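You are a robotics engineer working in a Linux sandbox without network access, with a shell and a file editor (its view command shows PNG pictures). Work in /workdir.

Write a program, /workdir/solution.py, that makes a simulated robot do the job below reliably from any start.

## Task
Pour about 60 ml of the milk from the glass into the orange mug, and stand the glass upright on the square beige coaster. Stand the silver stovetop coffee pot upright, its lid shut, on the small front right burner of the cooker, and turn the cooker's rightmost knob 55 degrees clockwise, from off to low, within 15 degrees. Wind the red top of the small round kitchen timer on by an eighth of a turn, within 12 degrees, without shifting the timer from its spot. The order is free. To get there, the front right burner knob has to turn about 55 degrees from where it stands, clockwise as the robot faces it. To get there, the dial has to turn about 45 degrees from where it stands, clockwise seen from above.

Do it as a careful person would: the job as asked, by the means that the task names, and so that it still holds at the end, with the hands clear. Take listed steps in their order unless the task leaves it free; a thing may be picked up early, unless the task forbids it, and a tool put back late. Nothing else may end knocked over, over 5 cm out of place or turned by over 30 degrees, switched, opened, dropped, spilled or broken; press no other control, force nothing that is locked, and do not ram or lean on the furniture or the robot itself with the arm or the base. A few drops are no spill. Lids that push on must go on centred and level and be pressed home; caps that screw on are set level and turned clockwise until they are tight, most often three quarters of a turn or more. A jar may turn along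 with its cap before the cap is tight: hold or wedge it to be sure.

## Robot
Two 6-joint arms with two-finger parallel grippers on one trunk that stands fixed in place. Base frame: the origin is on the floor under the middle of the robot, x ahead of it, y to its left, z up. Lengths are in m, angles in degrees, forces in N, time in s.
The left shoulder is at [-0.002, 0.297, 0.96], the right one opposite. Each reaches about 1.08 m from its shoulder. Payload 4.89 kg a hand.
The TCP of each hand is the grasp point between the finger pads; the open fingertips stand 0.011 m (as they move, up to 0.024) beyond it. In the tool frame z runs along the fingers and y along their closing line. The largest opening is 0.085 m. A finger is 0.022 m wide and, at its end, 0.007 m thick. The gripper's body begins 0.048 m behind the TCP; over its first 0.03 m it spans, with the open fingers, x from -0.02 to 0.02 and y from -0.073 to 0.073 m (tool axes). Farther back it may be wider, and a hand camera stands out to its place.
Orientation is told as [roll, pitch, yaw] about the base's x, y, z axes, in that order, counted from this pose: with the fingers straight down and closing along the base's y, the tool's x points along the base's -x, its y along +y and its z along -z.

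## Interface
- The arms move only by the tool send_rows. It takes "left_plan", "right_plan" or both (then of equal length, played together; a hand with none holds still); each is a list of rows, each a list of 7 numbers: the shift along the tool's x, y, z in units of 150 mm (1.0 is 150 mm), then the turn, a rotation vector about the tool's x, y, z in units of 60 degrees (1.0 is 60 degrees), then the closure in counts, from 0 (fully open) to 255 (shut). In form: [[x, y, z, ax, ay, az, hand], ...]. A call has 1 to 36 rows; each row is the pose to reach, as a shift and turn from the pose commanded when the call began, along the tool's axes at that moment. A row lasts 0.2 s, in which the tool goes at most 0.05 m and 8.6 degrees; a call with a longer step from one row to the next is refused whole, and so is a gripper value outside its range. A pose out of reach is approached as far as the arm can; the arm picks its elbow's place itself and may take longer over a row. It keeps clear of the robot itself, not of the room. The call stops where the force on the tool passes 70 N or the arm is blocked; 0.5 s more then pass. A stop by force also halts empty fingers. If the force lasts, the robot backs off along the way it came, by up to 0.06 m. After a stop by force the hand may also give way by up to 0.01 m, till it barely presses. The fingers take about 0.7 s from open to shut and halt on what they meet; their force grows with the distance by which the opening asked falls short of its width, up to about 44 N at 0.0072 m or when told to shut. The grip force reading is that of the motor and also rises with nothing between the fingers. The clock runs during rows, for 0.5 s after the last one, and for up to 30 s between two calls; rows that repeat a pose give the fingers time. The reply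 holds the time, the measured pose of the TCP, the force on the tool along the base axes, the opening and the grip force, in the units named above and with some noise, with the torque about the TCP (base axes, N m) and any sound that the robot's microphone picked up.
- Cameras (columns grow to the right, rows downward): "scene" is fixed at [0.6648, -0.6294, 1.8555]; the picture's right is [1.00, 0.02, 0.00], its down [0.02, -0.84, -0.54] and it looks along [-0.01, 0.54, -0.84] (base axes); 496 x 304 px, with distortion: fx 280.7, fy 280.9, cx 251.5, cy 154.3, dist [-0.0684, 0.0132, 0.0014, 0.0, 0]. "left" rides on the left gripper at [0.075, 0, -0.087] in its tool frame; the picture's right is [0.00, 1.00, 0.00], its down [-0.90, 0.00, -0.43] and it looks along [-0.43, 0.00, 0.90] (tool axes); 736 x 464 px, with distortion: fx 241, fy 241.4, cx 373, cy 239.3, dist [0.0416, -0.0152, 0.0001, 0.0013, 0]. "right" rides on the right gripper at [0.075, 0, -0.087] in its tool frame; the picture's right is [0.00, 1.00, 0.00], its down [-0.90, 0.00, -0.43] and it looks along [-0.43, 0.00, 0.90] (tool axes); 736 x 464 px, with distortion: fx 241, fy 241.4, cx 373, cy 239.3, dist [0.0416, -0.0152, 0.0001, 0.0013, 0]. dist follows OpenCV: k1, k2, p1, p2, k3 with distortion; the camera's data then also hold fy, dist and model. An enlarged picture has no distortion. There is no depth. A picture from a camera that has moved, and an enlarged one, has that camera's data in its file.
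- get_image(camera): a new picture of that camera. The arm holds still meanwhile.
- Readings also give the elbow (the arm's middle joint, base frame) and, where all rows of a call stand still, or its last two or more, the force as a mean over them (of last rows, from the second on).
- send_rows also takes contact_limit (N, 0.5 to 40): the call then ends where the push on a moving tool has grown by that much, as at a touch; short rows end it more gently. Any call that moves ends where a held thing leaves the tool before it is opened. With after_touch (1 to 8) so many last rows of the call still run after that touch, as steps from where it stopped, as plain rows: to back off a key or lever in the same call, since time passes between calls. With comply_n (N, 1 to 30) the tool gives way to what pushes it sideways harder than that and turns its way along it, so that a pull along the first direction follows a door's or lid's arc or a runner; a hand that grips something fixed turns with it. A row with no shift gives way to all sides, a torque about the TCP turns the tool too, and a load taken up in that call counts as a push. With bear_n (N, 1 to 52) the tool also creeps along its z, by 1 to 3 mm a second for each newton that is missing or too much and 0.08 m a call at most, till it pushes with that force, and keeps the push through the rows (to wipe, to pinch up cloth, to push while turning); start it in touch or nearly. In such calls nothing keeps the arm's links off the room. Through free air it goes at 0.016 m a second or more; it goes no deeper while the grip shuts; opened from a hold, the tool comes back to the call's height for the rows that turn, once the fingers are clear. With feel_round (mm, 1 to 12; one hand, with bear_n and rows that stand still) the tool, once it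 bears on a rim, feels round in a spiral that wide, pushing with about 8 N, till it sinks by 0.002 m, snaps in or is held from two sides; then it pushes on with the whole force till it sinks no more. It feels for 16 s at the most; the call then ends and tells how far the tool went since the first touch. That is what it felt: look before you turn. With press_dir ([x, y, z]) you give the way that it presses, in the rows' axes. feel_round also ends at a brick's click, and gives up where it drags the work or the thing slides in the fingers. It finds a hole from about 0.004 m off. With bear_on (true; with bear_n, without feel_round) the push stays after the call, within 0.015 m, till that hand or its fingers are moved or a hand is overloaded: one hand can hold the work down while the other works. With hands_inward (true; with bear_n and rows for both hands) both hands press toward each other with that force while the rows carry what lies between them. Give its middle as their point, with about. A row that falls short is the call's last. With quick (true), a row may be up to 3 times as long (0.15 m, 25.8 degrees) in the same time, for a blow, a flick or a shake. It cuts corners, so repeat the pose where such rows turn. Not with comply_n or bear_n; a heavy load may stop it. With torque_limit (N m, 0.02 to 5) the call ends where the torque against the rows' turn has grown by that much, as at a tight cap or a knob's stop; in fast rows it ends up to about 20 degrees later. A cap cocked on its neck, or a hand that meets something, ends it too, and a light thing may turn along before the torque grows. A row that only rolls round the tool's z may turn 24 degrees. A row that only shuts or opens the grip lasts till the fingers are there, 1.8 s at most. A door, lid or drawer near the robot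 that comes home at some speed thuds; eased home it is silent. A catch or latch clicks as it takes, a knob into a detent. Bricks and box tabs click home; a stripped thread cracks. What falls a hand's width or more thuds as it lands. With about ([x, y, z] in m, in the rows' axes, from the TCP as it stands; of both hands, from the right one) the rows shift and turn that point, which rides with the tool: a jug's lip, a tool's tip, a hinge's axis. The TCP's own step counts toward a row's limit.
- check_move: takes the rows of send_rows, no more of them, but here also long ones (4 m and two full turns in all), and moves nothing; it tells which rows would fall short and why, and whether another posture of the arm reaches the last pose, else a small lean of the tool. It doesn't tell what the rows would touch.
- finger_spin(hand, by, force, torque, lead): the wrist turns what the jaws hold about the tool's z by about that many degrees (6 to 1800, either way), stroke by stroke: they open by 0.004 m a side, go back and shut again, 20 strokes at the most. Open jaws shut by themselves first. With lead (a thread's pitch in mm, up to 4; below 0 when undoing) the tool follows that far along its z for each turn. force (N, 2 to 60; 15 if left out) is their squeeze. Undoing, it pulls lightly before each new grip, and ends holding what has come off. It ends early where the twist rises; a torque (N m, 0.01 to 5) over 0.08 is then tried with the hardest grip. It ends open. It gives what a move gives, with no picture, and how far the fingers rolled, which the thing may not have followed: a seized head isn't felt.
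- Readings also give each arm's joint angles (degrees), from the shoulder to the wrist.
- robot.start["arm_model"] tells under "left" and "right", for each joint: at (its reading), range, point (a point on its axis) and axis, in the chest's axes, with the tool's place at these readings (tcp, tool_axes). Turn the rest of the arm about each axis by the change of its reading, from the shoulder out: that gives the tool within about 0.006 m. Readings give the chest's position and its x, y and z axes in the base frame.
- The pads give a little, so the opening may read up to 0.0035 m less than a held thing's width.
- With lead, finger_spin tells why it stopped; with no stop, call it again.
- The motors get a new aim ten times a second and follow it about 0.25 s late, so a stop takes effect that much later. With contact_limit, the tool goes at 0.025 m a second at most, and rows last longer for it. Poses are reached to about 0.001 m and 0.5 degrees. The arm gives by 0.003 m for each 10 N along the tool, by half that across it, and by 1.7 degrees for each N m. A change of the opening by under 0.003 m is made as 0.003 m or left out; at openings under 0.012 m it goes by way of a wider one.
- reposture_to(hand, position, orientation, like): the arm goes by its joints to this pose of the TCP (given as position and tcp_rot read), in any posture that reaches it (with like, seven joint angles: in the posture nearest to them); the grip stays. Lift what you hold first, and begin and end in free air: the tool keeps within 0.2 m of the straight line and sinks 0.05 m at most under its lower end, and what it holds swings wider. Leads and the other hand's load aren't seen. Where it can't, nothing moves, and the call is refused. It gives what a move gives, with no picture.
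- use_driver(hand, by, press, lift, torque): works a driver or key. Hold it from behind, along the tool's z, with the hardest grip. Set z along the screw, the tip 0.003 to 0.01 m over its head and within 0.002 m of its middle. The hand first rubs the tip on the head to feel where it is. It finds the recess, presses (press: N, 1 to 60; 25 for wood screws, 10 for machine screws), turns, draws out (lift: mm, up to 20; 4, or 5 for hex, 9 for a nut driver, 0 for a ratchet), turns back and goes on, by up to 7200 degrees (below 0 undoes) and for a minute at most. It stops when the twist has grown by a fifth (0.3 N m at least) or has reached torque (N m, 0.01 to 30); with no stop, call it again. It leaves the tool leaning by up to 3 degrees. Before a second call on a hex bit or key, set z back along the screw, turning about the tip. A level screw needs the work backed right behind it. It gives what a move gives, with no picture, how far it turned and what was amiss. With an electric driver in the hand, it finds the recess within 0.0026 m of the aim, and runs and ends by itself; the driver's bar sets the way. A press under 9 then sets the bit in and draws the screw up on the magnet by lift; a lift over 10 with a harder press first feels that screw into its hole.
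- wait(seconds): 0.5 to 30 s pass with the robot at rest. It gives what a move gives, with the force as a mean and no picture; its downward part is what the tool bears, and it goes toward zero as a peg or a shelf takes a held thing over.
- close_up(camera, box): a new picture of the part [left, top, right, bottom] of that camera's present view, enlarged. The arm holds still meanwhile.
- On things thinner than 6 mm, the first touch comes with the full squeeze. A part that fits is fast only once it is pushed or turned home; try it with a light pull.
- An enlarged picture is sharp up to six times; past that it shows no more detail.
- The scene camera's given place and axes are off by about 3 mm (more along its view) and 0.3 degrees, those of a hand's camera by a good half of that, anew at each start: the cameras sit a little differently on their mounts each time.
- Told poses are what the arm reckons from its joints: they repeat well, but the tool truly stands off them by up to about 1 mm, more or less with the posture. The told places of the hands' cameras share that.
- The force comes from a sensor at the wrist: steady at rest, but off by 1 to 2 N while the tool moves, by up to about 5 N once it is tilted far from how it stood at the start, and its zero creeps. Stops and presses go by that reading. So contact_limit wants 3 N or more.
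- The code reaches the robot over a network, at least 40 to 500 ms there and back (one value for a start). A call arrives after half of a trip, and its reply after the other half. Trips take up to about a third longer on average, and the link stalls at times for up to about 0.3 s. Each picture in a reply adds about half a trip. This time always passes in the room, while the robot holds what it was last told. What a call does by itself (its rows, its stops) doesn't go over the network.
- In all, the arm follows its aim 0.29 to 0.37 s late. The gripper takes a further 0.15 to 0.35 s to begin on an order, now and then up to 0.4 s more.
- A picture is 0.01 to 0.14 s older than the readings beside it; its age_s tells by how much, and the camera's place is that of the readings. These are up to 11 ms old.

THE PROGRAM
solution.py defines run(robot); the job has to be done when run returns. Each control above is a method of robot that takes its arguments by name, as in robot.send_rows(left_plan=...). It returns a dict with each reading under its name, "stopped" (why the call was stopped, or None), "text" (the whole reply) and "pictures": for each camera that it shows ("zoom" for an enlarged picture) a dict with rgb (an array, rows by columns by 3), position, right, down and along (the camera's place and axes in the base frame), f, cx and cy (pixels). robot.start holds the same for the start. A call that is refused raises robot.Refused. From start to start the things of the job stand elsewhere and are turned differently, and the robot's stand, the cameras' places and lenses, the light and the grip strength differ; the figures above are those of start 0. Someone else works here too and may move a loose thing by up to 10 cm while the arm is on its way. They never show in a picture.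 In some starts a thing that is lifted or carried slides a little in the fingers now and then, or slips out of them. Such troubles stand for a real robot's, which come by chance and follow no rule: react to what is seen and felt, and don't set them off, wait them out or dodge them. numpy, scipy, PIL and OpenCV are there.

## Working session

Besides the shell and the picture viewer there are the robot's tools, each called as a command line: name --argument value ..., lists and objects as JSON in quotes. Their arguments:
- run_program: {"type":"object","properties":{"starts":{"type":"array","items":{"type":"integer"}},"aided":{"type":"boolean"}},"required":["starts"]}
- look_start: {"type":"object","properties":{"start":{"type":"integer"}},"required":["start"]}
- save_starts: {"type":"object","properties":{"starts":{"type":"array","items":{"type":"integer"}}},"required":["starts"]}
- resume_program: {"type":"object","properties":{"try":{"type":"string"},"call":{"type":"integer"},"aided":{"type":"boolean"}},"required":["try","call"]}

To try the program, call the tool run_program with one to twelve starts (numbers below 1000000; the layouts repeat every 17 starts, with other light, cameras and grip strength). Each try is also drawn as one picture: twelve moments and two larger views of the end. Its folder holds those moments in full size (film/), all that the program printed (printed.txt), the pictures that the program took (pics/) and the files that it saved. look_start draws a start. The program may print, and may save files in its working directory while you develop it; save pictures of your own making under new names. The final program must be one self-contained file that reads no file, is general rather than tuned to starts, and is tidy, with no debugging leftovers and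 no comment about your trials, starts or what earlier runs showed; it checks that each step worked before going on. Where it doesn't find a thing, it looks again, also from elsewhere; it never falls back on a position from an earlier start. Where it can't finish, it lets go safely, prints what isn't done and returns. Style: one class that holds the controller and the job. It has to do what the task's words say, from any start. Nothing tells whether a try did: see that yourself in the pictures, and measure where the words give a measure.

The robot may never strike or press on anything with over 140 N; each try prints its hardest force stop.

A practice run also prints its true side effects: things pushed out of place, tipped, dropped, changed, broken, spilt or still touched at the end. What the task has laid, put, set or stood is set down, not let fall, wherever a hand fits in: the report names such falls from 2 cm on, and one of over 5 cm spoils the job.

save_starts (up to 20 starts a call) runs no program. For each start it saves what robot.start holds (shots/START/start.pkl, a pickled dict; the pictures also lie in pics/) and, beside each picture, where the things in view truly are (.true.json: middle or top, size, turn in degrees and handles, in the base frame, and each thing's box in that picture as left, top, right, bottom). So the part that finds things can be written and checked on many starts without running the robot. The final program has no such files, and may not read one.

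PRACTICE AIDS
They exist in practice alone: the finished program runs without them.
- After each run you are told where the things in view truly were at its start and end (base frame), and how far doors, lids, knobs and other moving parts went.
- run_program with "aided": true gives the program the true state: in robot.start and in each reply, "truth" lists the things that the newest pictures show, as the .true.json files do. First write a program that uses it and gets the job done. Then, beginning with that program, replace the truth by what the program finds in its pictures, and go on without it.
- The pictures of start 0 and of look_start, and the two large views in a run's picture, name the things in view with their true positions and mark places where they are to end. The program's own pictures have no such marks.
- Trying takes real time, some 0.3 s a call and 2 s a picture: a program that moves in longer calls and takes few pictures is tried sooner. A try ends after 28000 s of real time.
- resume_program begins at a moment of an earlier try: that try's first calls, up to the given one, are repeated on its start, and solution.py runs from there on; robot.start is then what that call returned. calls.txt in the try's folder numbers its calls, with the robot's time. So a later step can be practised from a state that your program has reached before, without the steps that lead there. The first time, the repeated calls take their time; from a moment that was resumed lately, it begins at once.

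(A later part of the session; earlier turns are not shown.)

```bash
cd /workdir; cat dev/p_eye.py; cat dev/p_ctl.py
```

```text
def prepare(picture, offset):
    """A picture as a pinhole view, with the camera's place put right, and with a field of its edges."""
    lens = np.array([[picture["f"], 0, picture["cx"]], [0, picture.get("fy", picture["f"]), picture["cy"]], [0, 0, 1]])
    axes = np.array([picture["right"], picture["down"], picture["along"]], float)
    rgb = np.ascontiguousarray(picture["rgb"], np.uint8)
    if "dist" in picture:
        rgb = cv2.undistort(rgb, lens, np.asarray(picture["dist"], float))
    red, green, blue = np.moveaxis(np.log(cv2.GaussianBlur(rgb.astype(np.float32), (0, 0), 0.9) + 10), -1, 0)
    shades = np.dstack([(red + green + blue) / 3, red - green, (green - blue) / 2])
    down, across = np.gradient(shades, axis=(0, 1))
    power = (across ** 2 + down ** 2).sum(-1)
    edges = np.dstack([(across ** 2 - down ** 2).sum(-1), 2 * (across * down).sum(-1)])
    edges /= (power + 8 * np.median(power) + 1e-5)[..., None]
    return {"eye": picture["position"] + offset @ axes, "axes": axes, "lens": lens, "shades": shades, "edges": {0: edges}}


def project(view, points):
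    local = (points - view["eye"]) @ (view["lens"] @ view["axes"]).T
    return local[..., :2] / np.maximum(local[..., 2:], 1e-3)


def sample(image, pixels):
    """The image's values at the pixels; zero outside it."""
    flat = np.clip(pixels, -9, 4000).reshape(-1, 2).astype(np.float32)
    padded = np.pad(flat, ((0, -len(flat) % 1024), (0, 0))).reshape(-1, 1024, 2)
    values = cv2.remap(image, padded, None, cv2.INTER_LINEAR).reshape(-1, *image.shape[2:])
    return values[:len(flat)].reshape(pixels.shape[:-1] + image.shape[2:])


def edge_match(view, starts, ends, slack):
    """How well short strokes in space lie along edges of the view, on average; slack is in metres."""
    depth = max(np.median((starts[..., 0, :] - view["eye"]) @ view["axes"][2]), 0.05)
    blur = int(np.clip(round(0.6 * slack * view["lens"][0, 0] / depth), 1, 12))
    if blur not in view["edges"]:
        view["edges"][blur] = cv2.GaussianBlur(view["edges"][0], (0, 0), blur) * np.float32(np.hypot(1, blur / 3))
    first, last = project(view, starts), project(view, ends)
    field = sample(view["edges"][blur], (first + last) / 2)
    across, down = np.moveaxis(last - first, -1, 0)
    match = field[..., 0] * (down ** 2 - across ** 2) - 2 * field[..., 1] * across * down
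    return (match / (across ** 2 + down ** 2 + 1e-9)).mean(-1)


def strokes(corners, count):
    """Lines between pairs of corners, each cut into short strokes."""
    points = np.linspace(corners[..., 0, :], corners[..., 1, :], count + 1, axis=-2)
    shape = points.shape[:-3] + (-1, 3)
    return points[..., :-1, :].reshape(shape), points[..., 1:, :].reshape(shape)


def best_of(score, guess, reach, step, finest):
    """Grid search that narrows down on the best score: the values found, and their score."""
    guess, reach, step = np.array(guess, float), np.array(reach, float), np.array(step, float)
    while True:
        counts = np.round(reach / step)
        grid = np.stack(np.meshgrid(*[np.arange(-n, n + 1) for n in counts], indexing="ij"), -1)
        grid = guess + grid.reshape(-1, len(guess)) * step
        scores = np.concatenate([score(part, step[0]) for part in np.array_split(grid, len(grid) // 3000 + 1)])
        guess = grid[scores.argmax()]
        if step[0] <= finest:
            return guess, float(scores.max())
        reach, step = np.minimum(reach, step), step / 2.5


def outline(name, poses, eye):
    """The edges that a thing shows to the eye at each of its poses, as strokes."""
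    if name == "coaster":
        corners = heading(np.arange(45, 406, 90)) * 0.047 * np.sqrt(2) + UP * 0.005
        starts, ends = strokes(np.stack([corners[:-1], corners[1:]], 1), 10)
        return apply(poses, starts), apply(poses, ends)
    rims, fronts, walls = PROFILES[name]
    local = ((eye - poses[:, :3, 3])[:, None] @ poses[:, :3, :3])[:, 0]
    facing, away = np.degrees(np.arctan2(local[:, 1:2], local[:, :1])), np.hypot(local[:, :1], local[:, 1:2])
    arcs = [heading(facing + np.linspace(0, 360, 25)) * radius + UP * height for height, radius in rims]
    arcs += [heading(facing + np.linspace(-70, 70, 11)) * radius + UP * height for height, radius in fronts]
    for foot, wide, top, narrow in walls:
        share = np.linspace(0, 1, int((top - foot) / 0.008) + 2)[:, None]
        level = wide + (narrow - wide) * (local[:, 2:] - foot) / (top - foot)
        half = np.degrees(np.arccos(np.clip(level / away, -1, 1)))
        arcs += [heading(facing + side * half) * (wide + share * (narrow - wide)) + UP * (foot + share * (top - foot))
                 for side in (-1, 1)]
    starts, ends = (np.concatenate([arc[:, part] for arc in arcs], 1) for part in (slice(None, -1), slice(1, None)))
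    return apply(poses, starts), apply(poses, ends)


def redness(view, points):
    """How much redder than the picture as a whole the points look; nan outside the picture."""
    if "redness" not in view:
        view["redness"] = cv2.blur(view["shades"][..., 1] - np.median(view["shades"][..., 1]), (3, 3)) + np.float32(9)
    values = sample(view["redness"], project(view, points))
    return np.where(values > 7, values - 9, np.nan)


def lightness(view, points):
    return sample(view["shades"], project(view, points))[..., 0]


def likeness(view, name, poses, slack):
    """How well the view shows the thing at each of the poses: by its outline, and by its colour."""
    match = edge_match(view, *outline(name, poses, view["eye"]), slack)
    height, least, most = REDNESS[name]
    red = np.nan_to_num(redness(view, poses[:, :3, 3] + height * poses[:, :3, 2]), nan=least)
    match -= np.clip(np.maximum(least - red, red - most), 0, 0.3)
    if name == "coaster":
        square = heading(np.arange(0, 360, 22.5))
        square /= abs(square).max(1, keepdims=True)
        step = lightness(view, apply(poses, square * 0.06)) - lightness(view, apply(poses, square * 0.04 + UP * COASTER_TOP))
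        match -= 0.3 - 2 * np.clip(np.where(abs(step) < 1.5, step, 0), -0.15, 0.15).mean(1)
    return match


def handle_match(view, name, poses):
    """How well the view shows the mug's orange handle, or the pot's black handle and knob, at each of the poses."""
    points = apply(poses, np.array(HANDLES[name]))
    if name == "pot":
        middle = lightness(view, poses[:1, :3, 3] + heading(np.arange(0, 360, 30)) * 0.06)
        return np.clip(np.median(middle) - lightness(view, points), 0, 1.2).mean(1)
    rays = points - view["eye"]
    rays /= np.linalg.norm(rays, axis=-1, keepdims=True)
    axis = poses[0, :3, 3] + np.linspace(0, MUG_TOP, 6)[:, None] * UP - view["eye"]
    beside = np.linalg.norm(np.cross(rays[:, :, None], axis), axis=-1).min(-1) > 0.042
    return (beside * np.nan_to_num(np.clip(redness(view, points) / 0.15 - 1, -1, 1))).mean(1)


def milk_seen(view, pose):
    """The millilitres in the upright glass, from the edges of the milk's foot and surface."""
    local = apply(np.linalg.inv(pose), view["eye"][None])[0]
    facing = np.degrees(np.arctan2(local[1], local[0])) + np.linspace(-55, 55, 45)
    heights = np.arange(0, 0.085, 0.0002)
    rises = []
    for ring in (heading(facing), heading(facing + 180)):
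        light = lightness(view, apply(pose, inner_radius(heights)[:, None, None] * ring + heights[:, None, None] * UP))
        rises.append(np.clip(cv2.Sobel(cv2.GaussianBlur(light, (0, 0), 2.5), -1, 0, 1), -0.1, 0.1).mean(1))
    near, far = rises
    floor = heights[np.argmax(near * (heights < 0.016))]
    surface = np.maximum(-near, 0) * (0.01 + cv2.dilate(abs(far), np.ones((13, 1))).ravel())
    level = heights[np.argmax(surface * (heights > floor + 0.005))]
    return milk_at_level(level - floor + GLASS_FLOOR)
class KitchenJob:
    """Controller for the two arms, and the job that they do."""

    def __init__(self, robot):
        self.robot = robot
        self.state = robot.start
        self.aim = {hand: self.pose(hand) for hand in HANDS}
        self.gap = {hand: OPEN for hand in HANDS}
        self.held = {}
        self.things = {}
        self.burner = None
        self.camera_error = {hand: np.zeros(3) for hand in HANDS}
        self.poured = 0.0

    # ---------------------------------------------------------------- moving

    def pose(self, hand):
        turn = Rotation.from_euler("xyz", self.state[hand + "_tcp_rot"], degrees=True)
        return frame(self.state[hand + "_position"], turn.as_matrix() @ FINGERS_DOWN)

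    def sideways(self, hand):
        """Whether the wrist is in its posture for side grasps, and not in that for grasps from above."""
        return self.state[hand + "_joint angles"][5] < 0

    def rows(self, hand, poses):
        steps = np.linalg.inv(self.aim[hand]) @ poses
        turns = np.degrees(Rotation.from_matrix(steps[:, :3, :3]).as_rotvec())
        closure = np.full(len(steps), round(255 * (1 - self.gap[hand] / OPEN)))
        return np.c_[steps[:, :3, 3] / 0.15, turns / 60, closure].tolist()

    def follow(self, hand, poses, **options):
        """Plays the poses, a row each. Returns why the arm was stopped, or None."""
        for part in np.array_split(poses, (len(poses) + 35) // 36):
            self.state = self.robot.send_rows(**{hand + "_plan": self.rows(hand, part)}, **options)
            self.aim[hand] = self.pose(hand)
            if self.state["stopped"]:
                return self.state["stopped"]
        return None

    def move(self, hand, *poses, limit=None, **pace):
        options = {"contact_limit": limit} if limit else {}
        return self.follow(hand, through([self.aim[hand], *poses], **pace), **options)

    def set_gap(self, hand, gap):
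        self.gap[hand] = gap
        self.follow(hand, self.aim[hand][None])
        return self.state[hand + "_finger_gap"]

    def weigh(self, hand):
        """The downward force on the resting tool."""
        self.state = self.robot.wait(seconds=0.8)
        return -self.state[hand + "_mean force"][2]

    def rest_pose(self, hand, sideways):
        side = 1 if hand == "left" else -1
        if sideways:
            return frame([0.56, 0.42 * side, 1.2], side_axes(-12 * side, 25))
        return frame([0.45, 0.22 * side - 0.05, 1.3], spin([0, 1, 0], -28) @ FINGERS_DOWN)

    def rest(self, hand, sideways=None):
        """Takes the hand to free air, and there into the wanted posture."""
        now = self.sideways(hand)
        self.travel(hand, self.rest_pose(hand, now))
        if sideways is not None and sideways != now:
            self.reposture(hand, sideways)

    def reposture(self, hand, sideways):
        goal = self.rest_pose(hand, sideways)
        joints = self.arm(hand, goal[None], sideways)[0][0]
        angles = Rotation.from_matrix(goal[:3, :3] @ FINGERS_DOWN).as_euler("xyz", degrees=True)
        self.state = self.robot.reposture_to(hand=hand, position=goal[:3, 3].tolist(), orientation=angles.tolist(),
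                                             like=np.insert(joints, 2, 0.0).tolist())
        self.aim[hand] = self.pose(hand)
        if self.state["stopped"] or self.sideways(hand) != sideways:
            raise RuntimeError(f"the {hand} arm did not change its posture")

    def travel(self, hand, goal, **near):
        """Goes to a pose by a way that is clear of everything known."""
        room, stations = self.route(hand, self.aim[hand], goal, **near)
        if room < 0:
            raise RuntimeError(f"the {hand} arm has no clear way")
        pace = dict(step=0.03, turn=7.0, eased=True) if hand in self.held else {}
        stop = self.move(hand, *stations, **pace)
        if stop:
            raise RuntimeError(f"the {hand} arm was stopped: {stop}")

    # -------------------------------------------------------------- planning

    def arm(self, hand, poses, sideways):
        """For each tool pose: the joint angles, the degrees left to a limit, and the arm as balls."""
        model = self.robot.start["arm_model"][hand]
        side = 1 if hand == "left" else -1
        base = np.array(model["point"][0]) + self.robot.start["chest position"]
        tool_x, tool_z = poses[:, :3, 0], poses[:, :3, 2]
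        wrist = poses[:, :3, 3] - TOOL_LENGTH * tool_z - base
        span = np.hypot(wrist[:, 0], wrist[:, 1])
        pan = np.degrees(np.arctan2(wrist[:, 1], wrist[:, 0]) + side * np.arcsin(np.minimum(WRIST_OFFSET / span, 1)))
        out, inward = heading(pan), heading(pan - 90 * side)
        bend = np.arccos(np.clip((tool_z * inward).sum(1), -1, 1)) * (-1 if sideways else 1)
        dip = np.arctan2(-(tool_z * out).sum(1) * np.sign(bend), -tool_z[:, 2] * np.sign(bend))
        link = np.cos(dip)[:, None] * out - np.sin(dip)[:, None] * UP
        joint = wrist - WRIST_LINK * link
        ahead, above = (joint * out).sum(1), joint[:, 2]
        cosine = (ahead ** 2 + above ** 2 - UPPER_ARM ** 2 - FOREARM ** 2) / (2 * UPPER_ARM * FOREARM)
        flex = np.arccos(np.clip(cosine, -1, 1))
        lean = np.arctan2(ahead, above) - np.arctan2(FOREARM * np.sin(flex), UPPER_ARM + FOREARM * np.cos(flex))
        roll = np.arctan2(side * (np.cross(tool_z, link) * tool_x).sum(1), -(link * tool_x).sum(1))
        angles = np.c_[-side * pan, np.degrees(np.c_[lean, flex, lean + flex - dip, bend, roll])]
        angles[:, 3] = (angles[:, 3] + 76) % 360 - 76
        low, high = np.delete(model["range"], 2, 0).T
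        slack = np.c_[angles - low - 2, high - angles - 2, angles[:, 2] - 8, 74 - abs(abs(angles[:, 4]) - 90),
                      1000 * (span - WRIST_OFFSET - 0.025)].min(1)
        elbow = UPPER_ARM * (np.sin(lean)[:, None] * out + np.cos(lean)[:, None] * UP)
        fore = joint - 0.127 * inward
        links = [(0.138 * inward, elbow + 0.138 * inward, 0.058, 8), (-0.15 * UP + 0 * out, 0 * out, 0.07, 2),
                 (elbow + 0.007 * inward, fore, 0.045, 9), (fore - 0.02 * inward, joint, 0.043, 4),
                 (joint, wrist + 0.015 * link, 0.043, 4), (wrist - 0.02 * tool_z, wrist + 0.09 * tool_z, 0.042, 4)]
        centres = np.concatenate([np.linspace(a, b, count, axis=1) for a, b, _, count in links], 1) + base
        return angles, slack, centres, np.concatenate([[radius] * count for _, _, radius, count in links])

    def body(self, hand, poses, sideways, gap):
        """Arm and hand as balls, and the room that is left to the arm's own limits and links."""
        _, slack, arm, arm_radii = self.arm(hand, poses, sideways)
        fingers = hand_balls(gap)
        centres = np.concatenate([arm, apply(poses, fingers[:, :3])], 1)
        radii = np.r_[arm_radii, fingers[:, 3]]
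        room = 0.001 * slack
        for first, second in ((slice(0, 10), slice(23, 35)), (slice(10, 22), slice(31, 33))):
            apart = np.linalg.norm(centres[:, first, None] - centres[:, None, second], axis=-1)
            room = np.minimum(room, (apart - radii[first, None] - radii[second]).min((1, 2)))
        return centres, radii, room

    def solids(self, names):
        """The named things as rows of (x, y, radius, foot, top) in the base frame."""
        rows = [np.zeros((0, 5))]
        for name in names:
            parts, pose = np.array(SOLIDS[name], float), self.things[name]
            rows.append(np.c_[apply(pose, parts[:, :3] * [1, 1, 0])[:, :2], parts[:, 2], parts[:, 3:] + pose[2, 3]])
        return np.concatenate(rows)

    @staticmethod
    def from_solids(centres, radii, solids):
        least = np.full(len(centres), 1.0)
        for x, y, radius, foot, top in solids:
            beside = np.hypot(centres[..., 0] - x, centres[..., 1] - y) - radius
            over = np.maximum(centres[..., 2] - top, foot - centres[..., 2])
            apart = np.hypot(np.maximum(beside, 0), np.maximum(over, 0)) + np.minimum(np.maximum(beside, over), 0)
            least = np.minimum(least, (apart - radii).min(1))
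        return least

    def from_furniture(self, centres, radii, boxes):
        least = np.full(len(centres), 1.0)
        for low, high in boxes + self.burner * [1, 1, 0]:
            outside = np.maximum(low - centres, centres - high)
            apart = np.linalg.norm(np.maximum(outside, 0), axis=-1) + np.minimum(outside.max(-1), 0)
            least = np.minimum(least, (apart - radii).min(1))
        return least

    def clearance(self, hand, poses, load=None, gap=None, ignore=(), touch=(), standing=False, at_panel=False):
        """The room left round the arm at each pose, in metres.

        load is a held thing's name and pose in the tool frame. Things in ignore do not count; of those in
        touch only the handle counts. standing lets the load meet its support, at_panel the fingers the cooker's panel.
        """
        load = load or self.held.get(hand)
        gap = self.gap[hand] if gap is None else gap
        centres, radii, room = self.body(hand, poses, self.sideways(hand), 0.07 if load else gap)
        carried = [name for name, _ in self.held.values()] + ([load[0]] if load else [])
        others = [name for name in self.things if name not in (*ignore, *touch, *carried)]
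        handles = [self.solids([name])[[part[0] > 0 for part in SOLIDS[name]]] for name in touch]
        solids = np.concatenate([self.solids(others), *handles])
        boxes = np.delete(FURNITURE, [3, 4], 0) if at_panel else FURNITURE
        room = np.minimum(room, self.from_solids(centres, radii, solids))
        room = np.minimum(room, self.from_furniture(centres, radii, boxes))
        other = HANDS[hand == "left"]
        there, sizes, _ = self.body(other, self.aim[other][None], self.sideways(other), OPEN)
        apart = np.linalg.norm(centres[:, 6:35:2, None] - there[0, 6:35:2], axis=-1)
        room = np.minimum(room, (apart - radii[6:35:2, None] - sizes[6:35:2]).min((1, 2)) - 0.03)
        if load:
            balls = load_balls(load[0])
            centres = apply(poses @ load[1], balls[:, :3])
            solids = self.solids([name for name in others if not (standing and name == "coaster")])
            room = np.minimum(room, self.from_solids(centres, balls[:, 3], solids))
            room = np.minimum(room, self.from_furniture(centres, balls[:, 3], FURNITURE[3 if standing else 0:]))
        return room

    def route(self, hand, start, goal, **near):
        """The lowest way between two poses that gains good room soon after its ends: its least room, and its stations."""
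        ends = self.clearance(hand, np.array([start, goal]), **near) - 0.002
        ways = [[goal]]
        for height in np.arange(0.08, 0.38, 0.02):
            if COUNTER + height > min(start[2, 3], goal[2, 3]):
                first, last = (shifted(pose, UP * max(COUNTER + height - pose[2, 3], 0)) for pose in (start, goal))
                ways.append([first, last, goal])
        for way in ways[:0:-3]:
            middle = line(way[0], way[1], step=0.01)
            middle = middle[len(middle) // 2]
            ways += [[way[0], shifted(middle, [by, 0, 0]), *way[1:]] for by in (0.1, -0.1)]
        best = (-np.inf, -1.0, None)
        for way in ways:
            poses = through([start, *way], step=0.02)
            room = self.clearance(hand, poses, **near)
            away = np.linalg.norm((poses[:, None, :2, 3] - [start[:2, 3], goal[:2, 3]]), axis=-1)
            spare = (room - np.minimum((ends + 0.3 * away).min(1), 0.022)).min()
            if spare > best[0]:
                best = (spare, room.min(), way)
            if spare >= 0:
                break
        return best[1:]

    @staticmethod
    def merit(room):
        """Rises steeply with the first centimetres of room, and hardly after."""
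        return 1 - np.exp(-np.clip(room, -0.05, 1) / 0.012)

    def choose(self, hand, entries, rooms, costs, start=None, **near):
        """The index of the best candidate whose entry pose can be got to, and its worth; None if there is none."""
        worth = self.merit(rooms) - costs
        for index in np.argsort(-worth)[:12]:
            if rooms[index] > 0.003 and (start is None or self.route(hand, start, entries[index], **near)[0] > 0.002):
                return index, worth[index]
        return None, -np.inf

    def bearing(self, hand, point):
        """The azimuth in which the arm reaches most easily for a point."""
        base = self.robot.start["arm_model"][hand]["point"][0]
        return np.degrees(np.arctan2(point[1] - base[1], point[0] - base[0]))

    def grasp_pose(self, name, azimuth, pitch):
        axes = side_axes(azimuth, pitch)
        height = POT_WAIST if name == "pot" else GLASS_GRIP
        return frame(self.things[name][:3, 3] + UP * height + (0.004 if name == "pot" else 0.0) * axes[..., 2], axes)

    def plan_grasp(self, hand, name, pitch, start=None):
        """The best azimuth for a side grasp, and its worth."""
        easy = self.bearing(hand, self.things[name][:3, 3])
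        azimuths = easy + np.arange(-85, 86, 5.0)
        grasps = self.grasp_pose(name, azimuths, pitch)
        rooms = np.min([self.clearance(hand, backed(grasps, by), gap=OPEN, touch=[name])
                        for by in (0, 0.025, 0.05, 0.08, 0.12)], 0)
        index, worth = self.choose(hand, backed(grasps, 0.12), rooms, 0.0015 * abs(azimuths - easy), start, gap=OPEN)
        return (None if index is None else azimuths[index]), worth

    def plan_set_down(self, hand, load, spot, start=None):
        """The best tool pose for standing the load on a spot, and its worth."""
        turns = np.arange(0, 360, 5.0)
        poses = frame(spot, spin(UP, turns)) @ np.linalg.inv(load[1])
        azimuths = np.degrees(np.arctan2(poses[:, 1, 2], poses[:, 0, 2]))
        off = abs((azimuths - self.bearing(hand, spot) + 180) % 360 - 180)
        poses, off = poses[off < 95], off[off < 95]
        rooms = [self.clearance(hand, shifted(poses, UP * by), load=load, standing=True) for by in (0, 0.03)]
        held, self.held = self.held, {}
        rooms += [self.clearance(hand, backed(poses, by), gap=OPEN, ignore=[load[0]]) for by in (0, 0.04, 0.085)]
        self.held = held
        index, worth = self.choose(hand, shifted(poses, UP * 0.025), np.min(rooms, 0), 0.0015 * off, start, load=load)
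        return (None if index is None else poses[index]), worth

    def pour_poses(self, grip, azimuth, towards, tilts, onset):
        """Tool poses that tip the glass toward an azimuth, its lip low over the mug from well before the onset."""
        way = heading(towards)
        held = np.linalg.inv(grip)
        upright = spin(UP, azimuth - np.degrees(np.arctan2(held[1, 2], held[0, 2])))
        axes = spin(np.cross(UP, way), tilts) @ upright
        lip = upright.T @ way * outer_radius(GLASS_TOP) + UP * GLASS_TOP
        short = 0.014 + 0.06 * np.clip(1 - tilts / (onset - 12), 0, 1)
        spots = self.things["mug"][:3, 3] + UP * (MUG_TOP + 0.02) - short[:, None] * way
        poses = frame(spots - axes @ lip, axes) @ held
        glass, fingers = load_balls("glass"), hand_balls(0.063)
        centres = apply(poses, np.r_[apply(grip, glass[:, :3]), fingers[:, :3]])
        keep = np.r_[glass[:, 3], fingers[:, 3]] + 0.01
        lift = np.zeros(len(tilts))
        for x, y, radius, _, top in self.solids(["mug"]):
            beside = np.maximum(np.hypot(centres[..., 0] - x, centres[..., 1] - y) - radius, 0)
            need = top + np.sqrt(np.maximum(keep ** 2 - beside ** 2, 0)) - centres[..., 2]
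            lift = np.maximum(lift, np.where(beside < keep, need, 0).max(1))
        lift = np.maximum.accumulate(lift[::-1])[::-1]
        return shifted(poses, lift[:, None] * UP), lift

    def plan_pour(self, hand, grip, milk, amount, start=None):
        """The best tool azimuth and direction for pouring, and their worth."""
        onset, end = tilt_that_keeps(milk), tilt_that_keeps(milk - amount) + 4
        tilts = np.r_[0, np.linspace(onset / 3, end, 6)]
        easy = self.bearing(hand, self.things["mug"][:3, 3])
        options = [(easy + by, easy + by + side) for by in np.arange(-50, 51, 10.0) for side in (90, 65, 40, -40, -65, -90)]
        plans = [self.pour_poses(grip, *option, tilts, onset) for option in options]
        poses = np.array([plan[0] for plan in plans])
        rooms = self.clearance(hand, poses.reshape(-1, 4, 4), load=("glass", grip), ignore=["mug"])
        rooms = rooms.reshape(len(options), -1).min(1)
        glass = self.things["glass"][:3, 3] if start is None else start[:3, 3]
        costs = np.array([0.001 * abs(azimuth - easy) + 4 * np.interp(onset, tilts, plan[1])
                          + 0.002 * (90 - abs(towards - azimuth)) + 0.5 * np.linalg.norm((plan[0][0, :3, 3] - glass)[:2])
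                          for (azimuth, towards), plan in zip(options, plans)])
        index, worth = self.choose(hand, poses[:, 0], rooms, costs, start, load=("glass", grip))
        return (None if index is None else options[index]), worth

    def plan_knob(self, hand, knob, start=None):
        """The best tool pose for holding the knob's bar, or None."""
        options = np.array([(azimuth, pitch) for azimuth in (0,) for pitch in (0, 8, 16, 24, 32)], float)
        axes = side_axes(*options.T)
        grasps = frame(knob + [0.0115, 0, 0] - (0.024 + 0.011 * np.tan(np.radians(options[:, 1:]))) * axes[..., 2], axes)
        rooms = np.min([self.clearance(hand, backed(self.turned(grasps, knob, [1, 0, 0], turn), by), gap=0.035, at_panel=True)
                        for turn, by in ((0, 0.06), (0, 0), (20, 0), (40, 0), (60, 0), (60, 0.05))], 0)
        index, _ = self.choose(hand, backed(grasps, 0.06), rooms, 0.008 * options[:, 1], start, gap=0.035)
        return None if index is None else grasps[index]

    @staticmethod
    def turned(pose, pivot, axis, degrees):
        turn = spin(axis, degrees)
        return frame(pivot - turn @ pivot, turn) @ pose
```

```bash
cd /workdir; cat dev/x_pour.py; cat dev/t_common.py; cat dev/x_truth.py
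```

```text
import pickle
def truth_things(T):
    out={}
    for n,k,off in (('glass','milk glass',0),('mug','mug',0.0195),('pot','stovetop coffee pot',0.019),('timer','kitchen timer',0),('coaster','coaster',0),('shaker','salt shaker',0)):
        if k in T:
            p=np.array(T[k]['centre'])-off*heading(T[k]['yaw']); p[2]=T[k]['foot_top_z'][0]
            out[n]=frame(p,spin(UP,T[k]['yaw']))
    return out
class Dev(KitchenJob):
    def setup(self):
        self.lens, self.mount, self.offset = {}, {}, {}
        for h in HANDS:
            v = prepare(self.state['pictures'][h], np.zeros(3))
            a,b=strokes(apply(self.pose(h),np.r_[HAND_EDGES,HAND_EDGES*[1,-1,1]]),8)
            self.offset[h] = best_of(lambda o,sl:edge_match(v,a-(o@v['axes'])[:,None],b-(o@v['axes'])[:,None],sl),np.zeros(3),[0.0075]*3,[0.0015]*3,0.0002)[0]
            self.lens[h] = v['lens']; self.mount[h] = np.linalg.inv(self.pose(h)) @ frame(v['eye'], v['axes'].T)
    def look(self, h, centre, r):
        c = self.pose(h) @ self.mount[h]; v = dict(eye=c[:3, 3], axes=c[:3, :3].T, lens=self.lens[h])
        uv = project(v, centre); half = r*self.lens[h][0, 0]/((centre-v['eye'])@v['axes'][2])
        box = np.clip(np.r_[uv-half, uv+half], 0, [736, 464]*2).astype(int).tolist()
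        r = self.robot.close_up(camera=h, box=box)
        self.T = {t['name']: t for t in r['truth']}
        return prepare(r['pictures']['zoom'], self.offset[h])
    def level(self, h, pose, tag):
        v = self.look(h, pose[:3, 3]+UP*0.05, 0.075)
        g, sc = best_of(lambda p, sl: likeness(v, 'glass', frame(pose[:3, 3]+p), sl), [0, 0, 0], [0.008, 0.008, 0.0], [0.002]*3, 0.0004)
        m = milk_seen(v, frame(pose[:3, 3]+g)); print(tag, np.round(g*1000, 1), round(sc, 2), np.round(m, 4))
        return m[0]
    def pour_poses(self, grip, azimuth, towards, tilts, onset):
        way = heading(towards)
        held = np.linalg.inv(grip)
        upright = spin(UP, azimuth - np.degrees(np.arctan2(held[1, 2], held[0, 2])))
        axes = spin(np.cross(UP, way), tilts) @ upright
        lip = upright.T @ way * outer_radius(GLASS_TOP) + UP * GLASS_TOP
        short = self.P['short'] + 0.04 * np.clip(1 - tilts / (onset - 12), 0, 1)
        spots = self.things["mug"][:3, 3] + UP * (MUG_TOP + 0.01) - short[:, None] * way
        poses = frame(spots - axes @ lip, axes) @ held
        glass, fingers = load_balls("glass"), hand_balls(0.063)
        centres = apply(poses, np.r_[apply(grip, glass[:, :3]), fingers[:, :3]])
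        keep = np.r_[glass[:, 3], fingers[:, 3]] + 0.005
        lift = np.zeros(len(tilts))
        for x, y, radius, _, top in self.solids(["mug"]):
            beside = np.maximum(np.hypot(centres[..., 0] - x, centres[..., 1] - y) - radius, 0)
            need = top + np.sqrt(np.maximum(keep ** 2 - beside ** 2, 0)) - centres[..., 2]
            lift = np.maximum(lift, np.where(beside < keep, need, 0).max(1))
        lift = np.maximum.accumulate(lift[::-1])[::-1]
        return shifted(poses, lift[:, None] * UP), lift
PARAMS = {}
def run(robot):
    global GLASS_GRIP
    j = Dev(robot); j.setup(); T = {t['name']: t for t in robot.start['truth']}
    j.things = truth_things(T); j.burner = np.array(T['front right burner']['top']); h = 'right'
    key = min(LAYOUTS, key=lambda k: np.hypot(*(np.array(LAYOUTS[k])-j.things['mug'][:2, 3])))
    P = j.P = dict(DEFAULT, **PARAMS.get(key, {})); print(key, P); GLASS_GRIP = P['grip']
    j.move(h, j.rest_pose(h, False)); j.things.update(truth_things({t['name']: t for t in robot.get_image(camera=h)['truth']}))
    j.reposture(h, True)
    az, w = j.plan_grasp(h, 'glass', P['pitch'], j.aim[h]); g = j.grasp_pose('glass', az, P['pitch'])
    j.travel(h, backed(g, 0.12))
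    j.look(h, j.things['glass'][:3, 3]+UP*0.05, 0.15); j.things.update(truth_things(j.T)); g = j.grasp_pose('glass', az, P['pitch'])
    milk = j.level(h, j.things['glass'], 'before')
    j.move(h, backed(g, 0.1), g, step=0.025); j.set_gap(h, 0.0)
    grip = np.linalg.inv(j.aim[h]) @ j.things['glass']; j.held[h] = ('glass', grip)
    j.move(h, shifted(g, UP*0.025), step=0.02, eased=True)
    j.level(h, j.pose(h) @ grip, 'in hand')
    onset, end = tilt_that_keeps(milk), tilt_that_keeps(milk-60)+P['extra']
    easy = j.bearing(h, j.things['mug'][:3, 3]); best = (-9, None); tl = np.r_[0, np.linspace(onset/3, end, 6)]
    for by in np.arange(-50, 51, 10.):
        for sg in (1, -1):
            o = (easy+by, easy+by+sg*P['gamma']); Q, lift = j.pour_poses(grip, *o, tl, onset)
            r = min(j.clearance(h, Q, ignore=['mug']).min(), 0.015)-0.3*np.interp(onset, tl, lift)-2e-5*abs(by)
            if r > best[0]: best = (r, o, np.interp([onset, end], tl, lift)+0.01)
    o = best[1]; print('pour', np.round(o), 'lip over rim', np.round(best[2], 3), 'onset', round(onset, 1), 'end', round(end, 1))
    pre = onset-P['pre']; rate = P['rate']*0.2
    up = np.r_[np.linspace(0, pre, 10), pre, pre]
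    j.travel(h, j.pour_poses(grip, *o, up, onset)[0][0])
    j.follow(h, j.pour_poses(grip, *o, up, onset)[0][1:])
    tilts = np.r_[np.linspace(pre, end, int(np.ceil((end-pre)/rate))+1)[1:], [end]*P['hold'], np.linspace(end, pre-8, int(np.ceil((end-pre+8)/(P['back']*0.2)))+1)[1:]]
    print(j.follow(h, j.pour_poses(grip, *o, tilts, onset)[0], **({'quick': True} if max(P['rate'], P['back']) > 42 else {})))
    j.look(h, j.things['mug'][:3, 3]+UP*0.06, 0.15)
    j.follow(h, j.pour_poses(grip, *o, np.linspace(pre-8, 0, 8), onset)[0][1:]); j.weigh(h); j.weigh(h)
    j.level(h, j.pose(h) @ grip, 'in hand after')
    spot = j.things['coaster'][:3, 3]+UP*COASTER_TOP
    p, w = j.plan_set_down(h, j.held[h], spot, j.aim[h])
    j.travel(h, shifted(p, UP*0.015)); j.move(h, shifted(p, -UP*0.008), limit=4, step=0.004)
    j.set_gap(h, OPEN); del j.held[h]; j.things['glass'] = p @ grip
    j.move(h, backed(j.aim[h], 0.12), step=0.03)
    print('left the glass', round(milk-j.level(h, j.things['glass'], 'after'), 1))
LAYOUTS = {0:(.974,-.065),1:(.819,.042),2:(.725,-.208),3:(.773,-.157),4:(.656,-.186),5:(.86,-.048),6:(.935,-.052),7:(.861,.008),8:(.89,-.046),9:(.88,-.016),10:(.737,.025),11:(.955,-.181),12:(.885,-.152),13:(.971,-.085),14:(.843,-.046),15:(.783,.03),16:(.886,-.079)}
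DEFAULT = dict(grip=0.04, pitch=14, gamma=90, short=0.005, extra=0, pre=10, rate=35, hold=8, back=40)
import sys,pickle; sys.path.insert(0,'/workdir/dev')
from geo import load
from mont import mont
exec(open('/workdir/dev/plan_test.py').read().split("if __name__")[0]); exec(open('/workdir/dev/p_eye.py').read())
np.set_printoptions(precision=4,suppress=True,linewidth=200)
HAND_EDGES = np.array([[[0.0089, 0.0427, 0.0123], [0.0088, 0.0503, 0.0122]], [[0.0065, 0.0426, 0.0118], [-0.0075, 0.0426, 0.0109]],
    [[-0.0099, 0.0426, 0.0073], [-0.0101, 0.0426, -0.0247]], [[0.0068, 0.0561, 0.0018], [0.0069, 0.0561, -0.0202]],
    [[0.0195, 0.0062, -0.0532], [0.0195, 0.0127, -0.0532]], [[0.0176, 0.0005, -0.0538], [0.0194, 0.0054, -0.0535]]])
def calib(s,h,folder=None):
    j=mk(s%17); j.state=j.robot.start
    v=prepare(load(f'{folder}/pics/000_{h}.png') if folder else j.state['pictures'][h],np.zeros(3))
    a,b=strokes(apply(j.pose(h),np.r_[HAND_EDGES,HAND_EDGES*[1,-1,1]]),8)
    return best_of(lambda o,sl:edge_match(v,a-(o@v['axes'])[:,None],b-(o@v['axes'])[:,None],sl),np.zeros(3),[0.0075]*3,[0.0015]*3,0.0002)[0]
exec(open('/workdir/dev/p_prof.py').read())

import pickle
def truth_things(T):
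    out={}
    for n,k,off in (('glass','milk glass',0),('mug','mug',0.0195),('pot','stovetop coffee pot',0.019),('timer','kitchen timer',0),('coaster','coaster',0),('shaker','salt shaker',0)):
        if k in T:
            p=np.array(T[k]['centre'])-off*heading(T[k]['yaw']); p[2]=T[k]['foot_top_z'][0]
            out[n]=frame(p,spin(UP,T[k]['yaw']))
    return out
def project(pic, P):
    P = np.asarray(P, float) - pic['position']
    z = P @ pic['along']; x = P @ pic['right'] / z; y = P @ pic['down'] / z
    d = pic.get('dist')
    if d is not None:
        r2 = x*x+y*y; k = 1 + d[0]*r2 + d[1]*r2*r2 + d[4]*r2**3
        x, y = x*k + 2*d[2]*x*y + d[3]*(r2+2*x*x), y*k + d[2]*(r2+2*y*y) + 2*d[3]*x*y
    return np.stack([pic['f']*x+pic['cx'], pic.get('fy', pic['f'])*y+pic['cy']], -1)
class Dev(KitchenJob):
    def snap(self, cam, tag, P=None, size=0.07):
        r = self.robot.get_image(camera=cam); pic = r['pictures'][cam]
        if P is not None:
            c = project(pic, P); half = size*pic['f']/((P-pic['position'])@pic['along'])
            W, H = pic['rgb'].shape[1], pic['rgb'].shape[0]
            if 0<c[0]<W and 0<c[1]<H and half>0: self.robot.close_up(camera=cam, box=[int(max(0, c[0]-half)), int(max(0, c[1]-half)), int(min(W, c[0]+half)), int(min(H, c[1]+half))])
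        print('snap', cam, tag, self.state['t'])
        return {t['name']: t for t in r['truth']}
    def rep(self, hand, tag, *names):
        s = self.state
        print(tag, 't', s['t'], s['stopped'], s[hand+'_position'], 'err', np.round((self.pose(hand)-self.aim[hand])[:3,3]*1000,1), 'F', s[hand+'_wrist_force'], s.get(hand+'_mean force'), 'M', s[hand+'_wrist_torque'], 'gap', s[hand+'_finger_gap'], s[hand+'_grip_force'], [l for l in s['text'].split('\n') if not l.startswith(('left', 'right', 'chest', 't:'))])
        for t in s.get('truth', []):
            if t['name'] in names: print('    ', {k: v for k, v in t.items() if k in ('name','centre','yaw','tilt','now','foot_top_z') or k not in ('size','handles','axis','pivot','moves','shut_open')})
```

```bash
cd /workdir; cat dev/x_exp1.py; cat dev/plan_test.py; cat dev/geo.py; cat dev/x_survey.py; ls runs; ls runs/006_start1 runs/006_start1/pics
```

```text
def run(robot):
    j = Dev(robot); T = {t['name']: t for t in robot.start['truth']}
    j.things = truth_things(T); j.burner = np.array(T['front right burner']['top'])
    for h in HANDS: j.move(h, j.rest_pose(h, False))
    for h in HANDS: j.things.update(truth_things(j.snap(h, 'survey')))
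    j.reposture('right', True); j.reposture('left', True)
    h = 'left'
    j.snap('left', 'rest'); j.snap('right', 'rest')
    az, w = j.plan_grasp(h, 'pot', 8, j.aim[h]); g = j.grasp_pose('pot', az, 8)
    j.travel(h, backed(g, 0.12)); j.rep(h, 'pre')
    j.snap(h, 'pre')
    j.move(h, backed(g, 0.065)); j.snap(h, 'near')
    j.move(h, g, limit=4); j.rep(h, 'at', 'stovetop coffee pot'); j.snap(h, 'at')
    w0 = j.weigh(h)
    j.set_gap(h, 0.0); j.rep(h, 'shut', 'stovetop coffee pot'); j.snap(h, 'shut')
    load = ('pot', np.linalg.inv(g) @ j.things['pot']); j.held[h] = load
    j.move(h, shifted(g, UP*0.03), step=0.02); print('weight', j.weigh(h)-w0); j.rep(h, 'lifted', 'stovetop coffee pot'); j.snap(h, 'lifted')
    j.move('right', frame([0.68, -0.25, 1.06], side_axes(45, 5))); j.snap('right', 'side', j.things['pot'][:3, 3]+UP*0.11-[0.05,0,0], 0.13); j.move('right', j.rest_pose('right', True))
    p, w = j.plan_set_down(h, load, j.burner, j.aim[h])
    j.travel(h, shifted(p, UP*0.025)); j.rep(h, 'over', 'stovetop coffee pot'); j.snap(h, 'over')
    j.move(h, shifted(p, -UP*0.008), limit=5, step=0.004); j.rep(h, 'down', 'stovetop coffee pot'); print('weight', j.weigh(h)-w0)
    j.set_gap(h, OPEN); del j.held[h]; j.things['pot'] = p @ load[1]; j.rep(h, 'open', 'stovetop coffee pot')
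    j.move(h, backed(j.aim[h], 0.085), step=0.02); j.rep(h, 'back', 'stovetop coffee pot'); j.snap(h, 'placed')
    # knob
    knob = j.burner + KNOB_FROM_BURNER
    j.gap[h] = 0.035
    k = j.plan_knob(h, knob, j.aim[h])
    j.travel(h, backed(k, 0.06)); j.snap(h, 'knob', knob, 0.04)
    j.move(h, k, limit=4); j.rep(h, 'knob at'); j.snap(h, 'knob at')
    j.set_gap(h, 0.0); j.rep(h, 'knob shut', 'front right burner knob')
    for a in (20, 40, 55):
        j.follow(h, j.turned(k, knob, [1, 0, 0], np.linspace(a-15, a, 4))); j.rep(h, 'turn %d' % a, 'front right burner knob')
    j.set_gap(h, 0.035); j.move(h, backed(j.aim[h], 0.06)); j.rep(h, 'knob off', 'front right burner knob'); j.snap(h, 'knob done', knob, 0.04)
    j.gap[h] = OPEN
    j.rest(h); j.travel(h, frame([0.72, 0.2, 1.2], side_axes(-35, 20)))
    # glass
    h = 'right'
    az, w = j.plan_grasp(h, 'glass', 14, j.aim[h]); g = j.grasp_pose('glass', az, 14)
    c = j.things['glass'][:3, 3]+UP*0.05
    j.travel(h, backed(g, 0.12)); j.snap(h, 'pre', c)
    j.move(h, backed(g, 0.06)); j.snap(h, 'near')
    j.move(h, g, limit=4); j.rep(h, 'at', 'milk glass'); w0 = j.weigh(h)
    j.set_gap(h, 0.0); j.rep(h, 'shut', 'milk glass'); j.snap(h, 'shut')
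    grip = np.linalg.inv(g) @ j.things['glass']; j.held[h] = ('glass', grip)
    j.move(h, shifted(g, UP*0.025), step=0.02, eased=True); print('weight', j.weigh(h)-w0); j.rep(h, 'lifted', 'milk glass'); j.snap(h, 'lifted')
    o, w = j.plan_pour(h, grip, 150, 60, j.aim[h]); print(o)
    milk = 150
    for n in range(3):
        onset, end = tilt_that_keeps(milk), tilt_that_keeps(milk-20)
        tilts = np.r_[np.arange(0, onset-6, 4.0), np.arange(onset-6, end, 1.0), end]
        P, lift = j.pour_poses(grip, *o, tilts, onset)
        j.travel(h, P[0]); 
        if n == 0:
            print('weight', j.weigh(h)); j.snap(h, 'before pour', (P[0]@grip)[:3, 3]+UP*0.08, 0.05)
        j.follow(h, P[1:]); j.rep(h, 'tilted %.1f %.1f' % (onset, end), 'milk glass', 'mug')
        j.snap(h, 'pouring')
        j.snap('left', 'pouring', j.things['mug'][:3, 3]+UP*0.12, 0.12)
        for i in range(3): j.weigh(h); j.rep(h, 'hold')
        back = np.r_[np.arange(end, 0, -4.0), 0]
        j.follow(h, j.pour_poses(grip, *o, back, onset)[0]); j.weigh(h)
        print('weight', j.weigh(h)); j.rep(h, 'upright', 'milk glass'); j.snap(h, 'after pour', (P[0]@grip)[:3, 3]+UP*0.08, 0.05)
        milk -= 20
    spot = j.things['coaster'][:3, 3]+UP*COASTER_TOP
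    p, w = j.plan_set_down(h, j.held[h], spot, j.aim[h])
    j.travel(h, shifted(p, UP*0.025)); j.rep(h, 'over', 'milk glass'); j.snap(h, 'over')
    j.move(h, shifted(p, -UP*0.008), limit=4, step=0.004); j.rep(h, 'down', 'milk glass'); j.weigh(h); j.rep(h, 'down')
    j.set_gap(h, OPEN); del j.held[h]; j.things['glass'] = p @ grip
    j.move(h, backed(j.aim[h], 0.12), step=0.02); j.rep(h, 'back', 'milk glass'); j.snap(h, 'placed', spot+UP*0.05)
    j.rest(h, False)
    # timer
    tc = j.things['timer'][:3, 3]
    g = frame(tc+UP*DIAL_GRIP, spin(UP, 80) @ FINGERS_DOWN)
    j.travel(h, backed(g, 0.1)); j.snap(h, 'timer', tc+UP*0.04, 0.045)
    j.move(h, g, step=0.02); j.set_gap(h, 0.0); j.rep(h, 'shut', 'dial', 'kitchen timer')
    j.follow(h, np.array([j.aim[h]]*5), bear_n=15); j.rep(h, 'press', 'dial', 'kitchen timer')
    g2 = j.aim[h]
    j.follow(h, j.turned(g2, tc, UP, -np.r_[0, 0, np.linspace(0, 46, 12), 46]), bear_n=15); j.rep(h, 'turned', 'dial', 'kitchen timer')
    j.set_gap(h, OPEN); j.rep(h, 'open', 'dial', 'kitchen timer')
    j.move(h, backed(g, 0.1)); j.snap(h, 'timer', tc+UP*0.04, 0.045); j.rep(h, 'done', 'dial', 'kitchen timer')
    j.rest(h)
import pickle, json, time, sys, types
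exec(open('dev/p_head.py').read()+open('dev/p_ctl.py').read())
def truth_things(T):
    out={}
    for n,k,off in (('glass','milk glass',0),('mug','mug',0.0195),('pot','stovetop coffee pot',0.019),('timer','kitchen timer',0),('coaster','coaster',0),('shaker','salt shaker',0)):
        if k in T:
            p=np.array(T[k]['centre'])-off*heading(T[k]['yaw']); p[2]=T[k]['foot_top_z'][0]
            out[n]=frame(p,spin(UP,T[k]['yaw']))
    return out
def mk(s):
    d=pickle.load(open(f'shots/{s}/start.pkl','rb')); T={}
    for c in ['scene','left','right']:
        for t in json.load(open(f'shots/{s}/pics/000_{c}.true.json'))['things']: T.setdefault(t['name'],t)
    j=KitchenJob(types.SimpleNamespace(start=d)); j.state=dict(d)
    j.things=truth_things(T); j.burner=np.array(T['front right burner']['top'])
    for h in HANDS:
        j.aim[h]=j.rest_pose(h,True); j.state[h+'_joint angles']=[0,0,0,0,0,-90,0]
    return j
if __name__=='__main__':
  np.set_printoptions(precision=3,suppress=True)
  for s in range(17):
    j=mk(s); t0=time.time(); print('---',s)
    for pitch in (4,8):
        az,w=j.plan_grasp('left','pot',pitch,j.aim['left'])
        if az is None: print('pot none',pitch); continue
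        g=j.grasp_pose('pot',az,pitch); load=('pot',np.linalg.inv(g)@j.things['pot'])
        p,w2=j.plan_set_down('left',load,j.burner,shifted(g,UP*0.03))
        print('pot',pitch,round(az),round(w,2),None if p is None else round(np.degrees(np.arctan2(p[1,2],p[0,2]))),round(w2,2))
    j.things['pot']=p@load[1]
    k=j.plan_knob('left',j.burner+KNOB_FROM_BURNER,j.aim['left']); print('knob',None if k is None else k[:3,2])
    for pitch in (10,17,24):
        az,w=j.plan_grasp('right','glass',pitch,j.aim['right'])
        if az is None: print('glass none',pitch); continue
        g=j.grasp_pose('glass',az,pitch); grip=np.linalg.inv(g)@j.things['glass']
        o,w1=j.plan_pour('right',grip,150,60,shifted(g,UP*0.025))
        st=None; lift=None
        if o is not None:
            P,lift=j.pour_poses(grip,*o,np.array([0,20,35,47,55,62.]),47); st=P[0]
        p,w2=j.plan_set_down('right',('glass',grip),j.things['coaster'][:3,3]+UP*COASTER_TOP,st)
        print('glass',pitch,round(az),round(w,2),o and np.round(o),round(w1,2),lift,None if p is None else round(np.degrees(np.arctan2(p[1,2],p[0,2]))),round(w2,2))
    print(round(time.time()-t0,1))
import json, cv2, numpy as np, sys
sys.path.insert(0,'/workdir/dev')
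from base import *
def load(path):
    p=json.load(open(path[:-4]+'.json'))
    for k in ('position','right','down','along','dist'):
        if k in p: p[k]=np.array(p[k],float)
    p['rgb']=cv2.imread(path)[:,:,::-1].copy(); return p
def ray(pic,uv):
    uv=np.array(uv,float).reshape(-1,1,2)
    K=np.array([[pic['f'],0,pic['cx']],[0,pic.get('fy',pic['f']),pic['cy']],[0,0,1]])
    n=cv2.undistortPoints(uv,K,pic.get('dist',np.zeros(5))).reshape(-1,2)
    d=n[:,:1]*pic['right']+n[:,1:]*pic['down']+pic['along']
    return d/np.linalg.norm(d,axis=1,keepdims=True)
def onplane(pic,uv,axis,val):
    d=ray(pic,uv); return pic['position']+d*((val-pic['position'][axis])/d[:,axis])[:,None]
def draw(pic,curves,scale=1,flip=False):
    im=cv2.resize(pic['rgb'][:,:,::-1].copy(),None,fx=scale,fy=scale,interpolation=cv2.INTER_CUBIC)
    for c in curves:
        c=np.array(c,float)
        if len(c)==2: c=np.linspace(c[0],c[1],80)
        z=(c-pic['position'])@pic['along']; 
        n=np.linalg.norm(c-pic['position'],axis=1)
        c=c[z>0.35*n]
        if len(c)<1: continue
        for u in (project(pic,c)+0.5)*scale-0.5:
            if 0<=u[0]<im.shape[1]-1 and 0<=u[1]<im.shape[0]-1: im[int(round(u[1])),int(round(u[0]))]=(0,255,0)
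    return im[::-1,::-1].copy() if flip else im
def run(robot):
    j = Dev(robot); T = {t['name']: t for t in robot.start['truth']}
    j.burner = np.array(T['front right burner']['top'])
    L = {h: line(j.aim[h], j.rest_pose(h, False)) for h in HANDS}; n = max(len(v) for v in L.values())
    L = {h: np.concatenate([v, [v[-1]]*(n+1-len(v))]) for h, v in L.items()}
    j.state = robot.send_rows(**{h+'_plan': j.rows(h, L[h]) for h in HANDS})
    for h in HANDS: j.aim[h] = j.pose(h)
    corners = np.array([[x, y, z] for x in (-0.15, 0.43) for y in (-0.88, -0.12) for z in (0.91, 1.02)]) + j.burner*[1, 1, 0]
    out = {}
    for cam in ('left', 'right', 'scene'):
        r = robot.get_image(camera=cam); pic = r['pictures'][cam]; T.update({t['name']: t for t in r['truth']})
        uv = project(pic, corners); H, W = pic['rgb'].shape[:2]
        lo, hi = np.maximum(uv.min(0), 0), np.minimum(uv.max(0), [W, H])
        r = robot.close_up(camera=cam, box=[int(v) for v in (*lo, *hi)]); T.update({t['name']: t for t in r['truth']})
    pic = robot.get_image(camera='right')['pictures']['right']
    j.things = truth_things(T)
    for n, p in j.things.items():
        P = p[:3, 3] + UP*SOLIDS[n][0][4]/2 + UP*(0.075 if n == 'pot' else 0)
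        c = project(pic, P); half = (0.12 if n == 'pot' else 0.085)*pic['f']/((P-pic['position'])@pic['along'])
        robot.close_up(camera='right', box=[int(max(0, c[0]-half)), int(max(0, c[1]-half)), int(min(736, c[0]+half)), int(min(464, c[1]+half))])
    pickle.dump({'truth': T, 'state': {k: v for k, v in j.state.items() if k != 'pictures'}}, open('truth.pkl', 'wb'))
002_start0
003_start0
004_start0
005_start0
006_start1
006_start10
006_start11
006_start12
006_start2
006_start3
006_start4
006_start5
006_start6
006_start7
006_start8
006_start9
007_start11
007_start12
007_start13
007_start14
007_start2
007_start3
007_start4
007_start8
runs/006_start1:
calls.txt
film
film.png
pics
printed.txt
solution.py
truth.pkl

runs/006_start1/pics:
000_left.json
000_left.png
000_right.json
000_right.png
000_scene.json
000_scene.png
002_left.json
002_left.png
003_zoom.json
003_zoom.png
004_right.json
004_right.png
005_zoom.json
005_zoom.png
006_scene.json
006_scene.png
007_zoom.json
007_zoom.png
008_right.json
008_right.png
009_zoom.json
009_zoom.png
010_zoom.json
010_zoom.png
011_zoom.json
011_zoom.png
012_zoom.json
012_zoom.png
013_zoom.json
013_zoom.png
```

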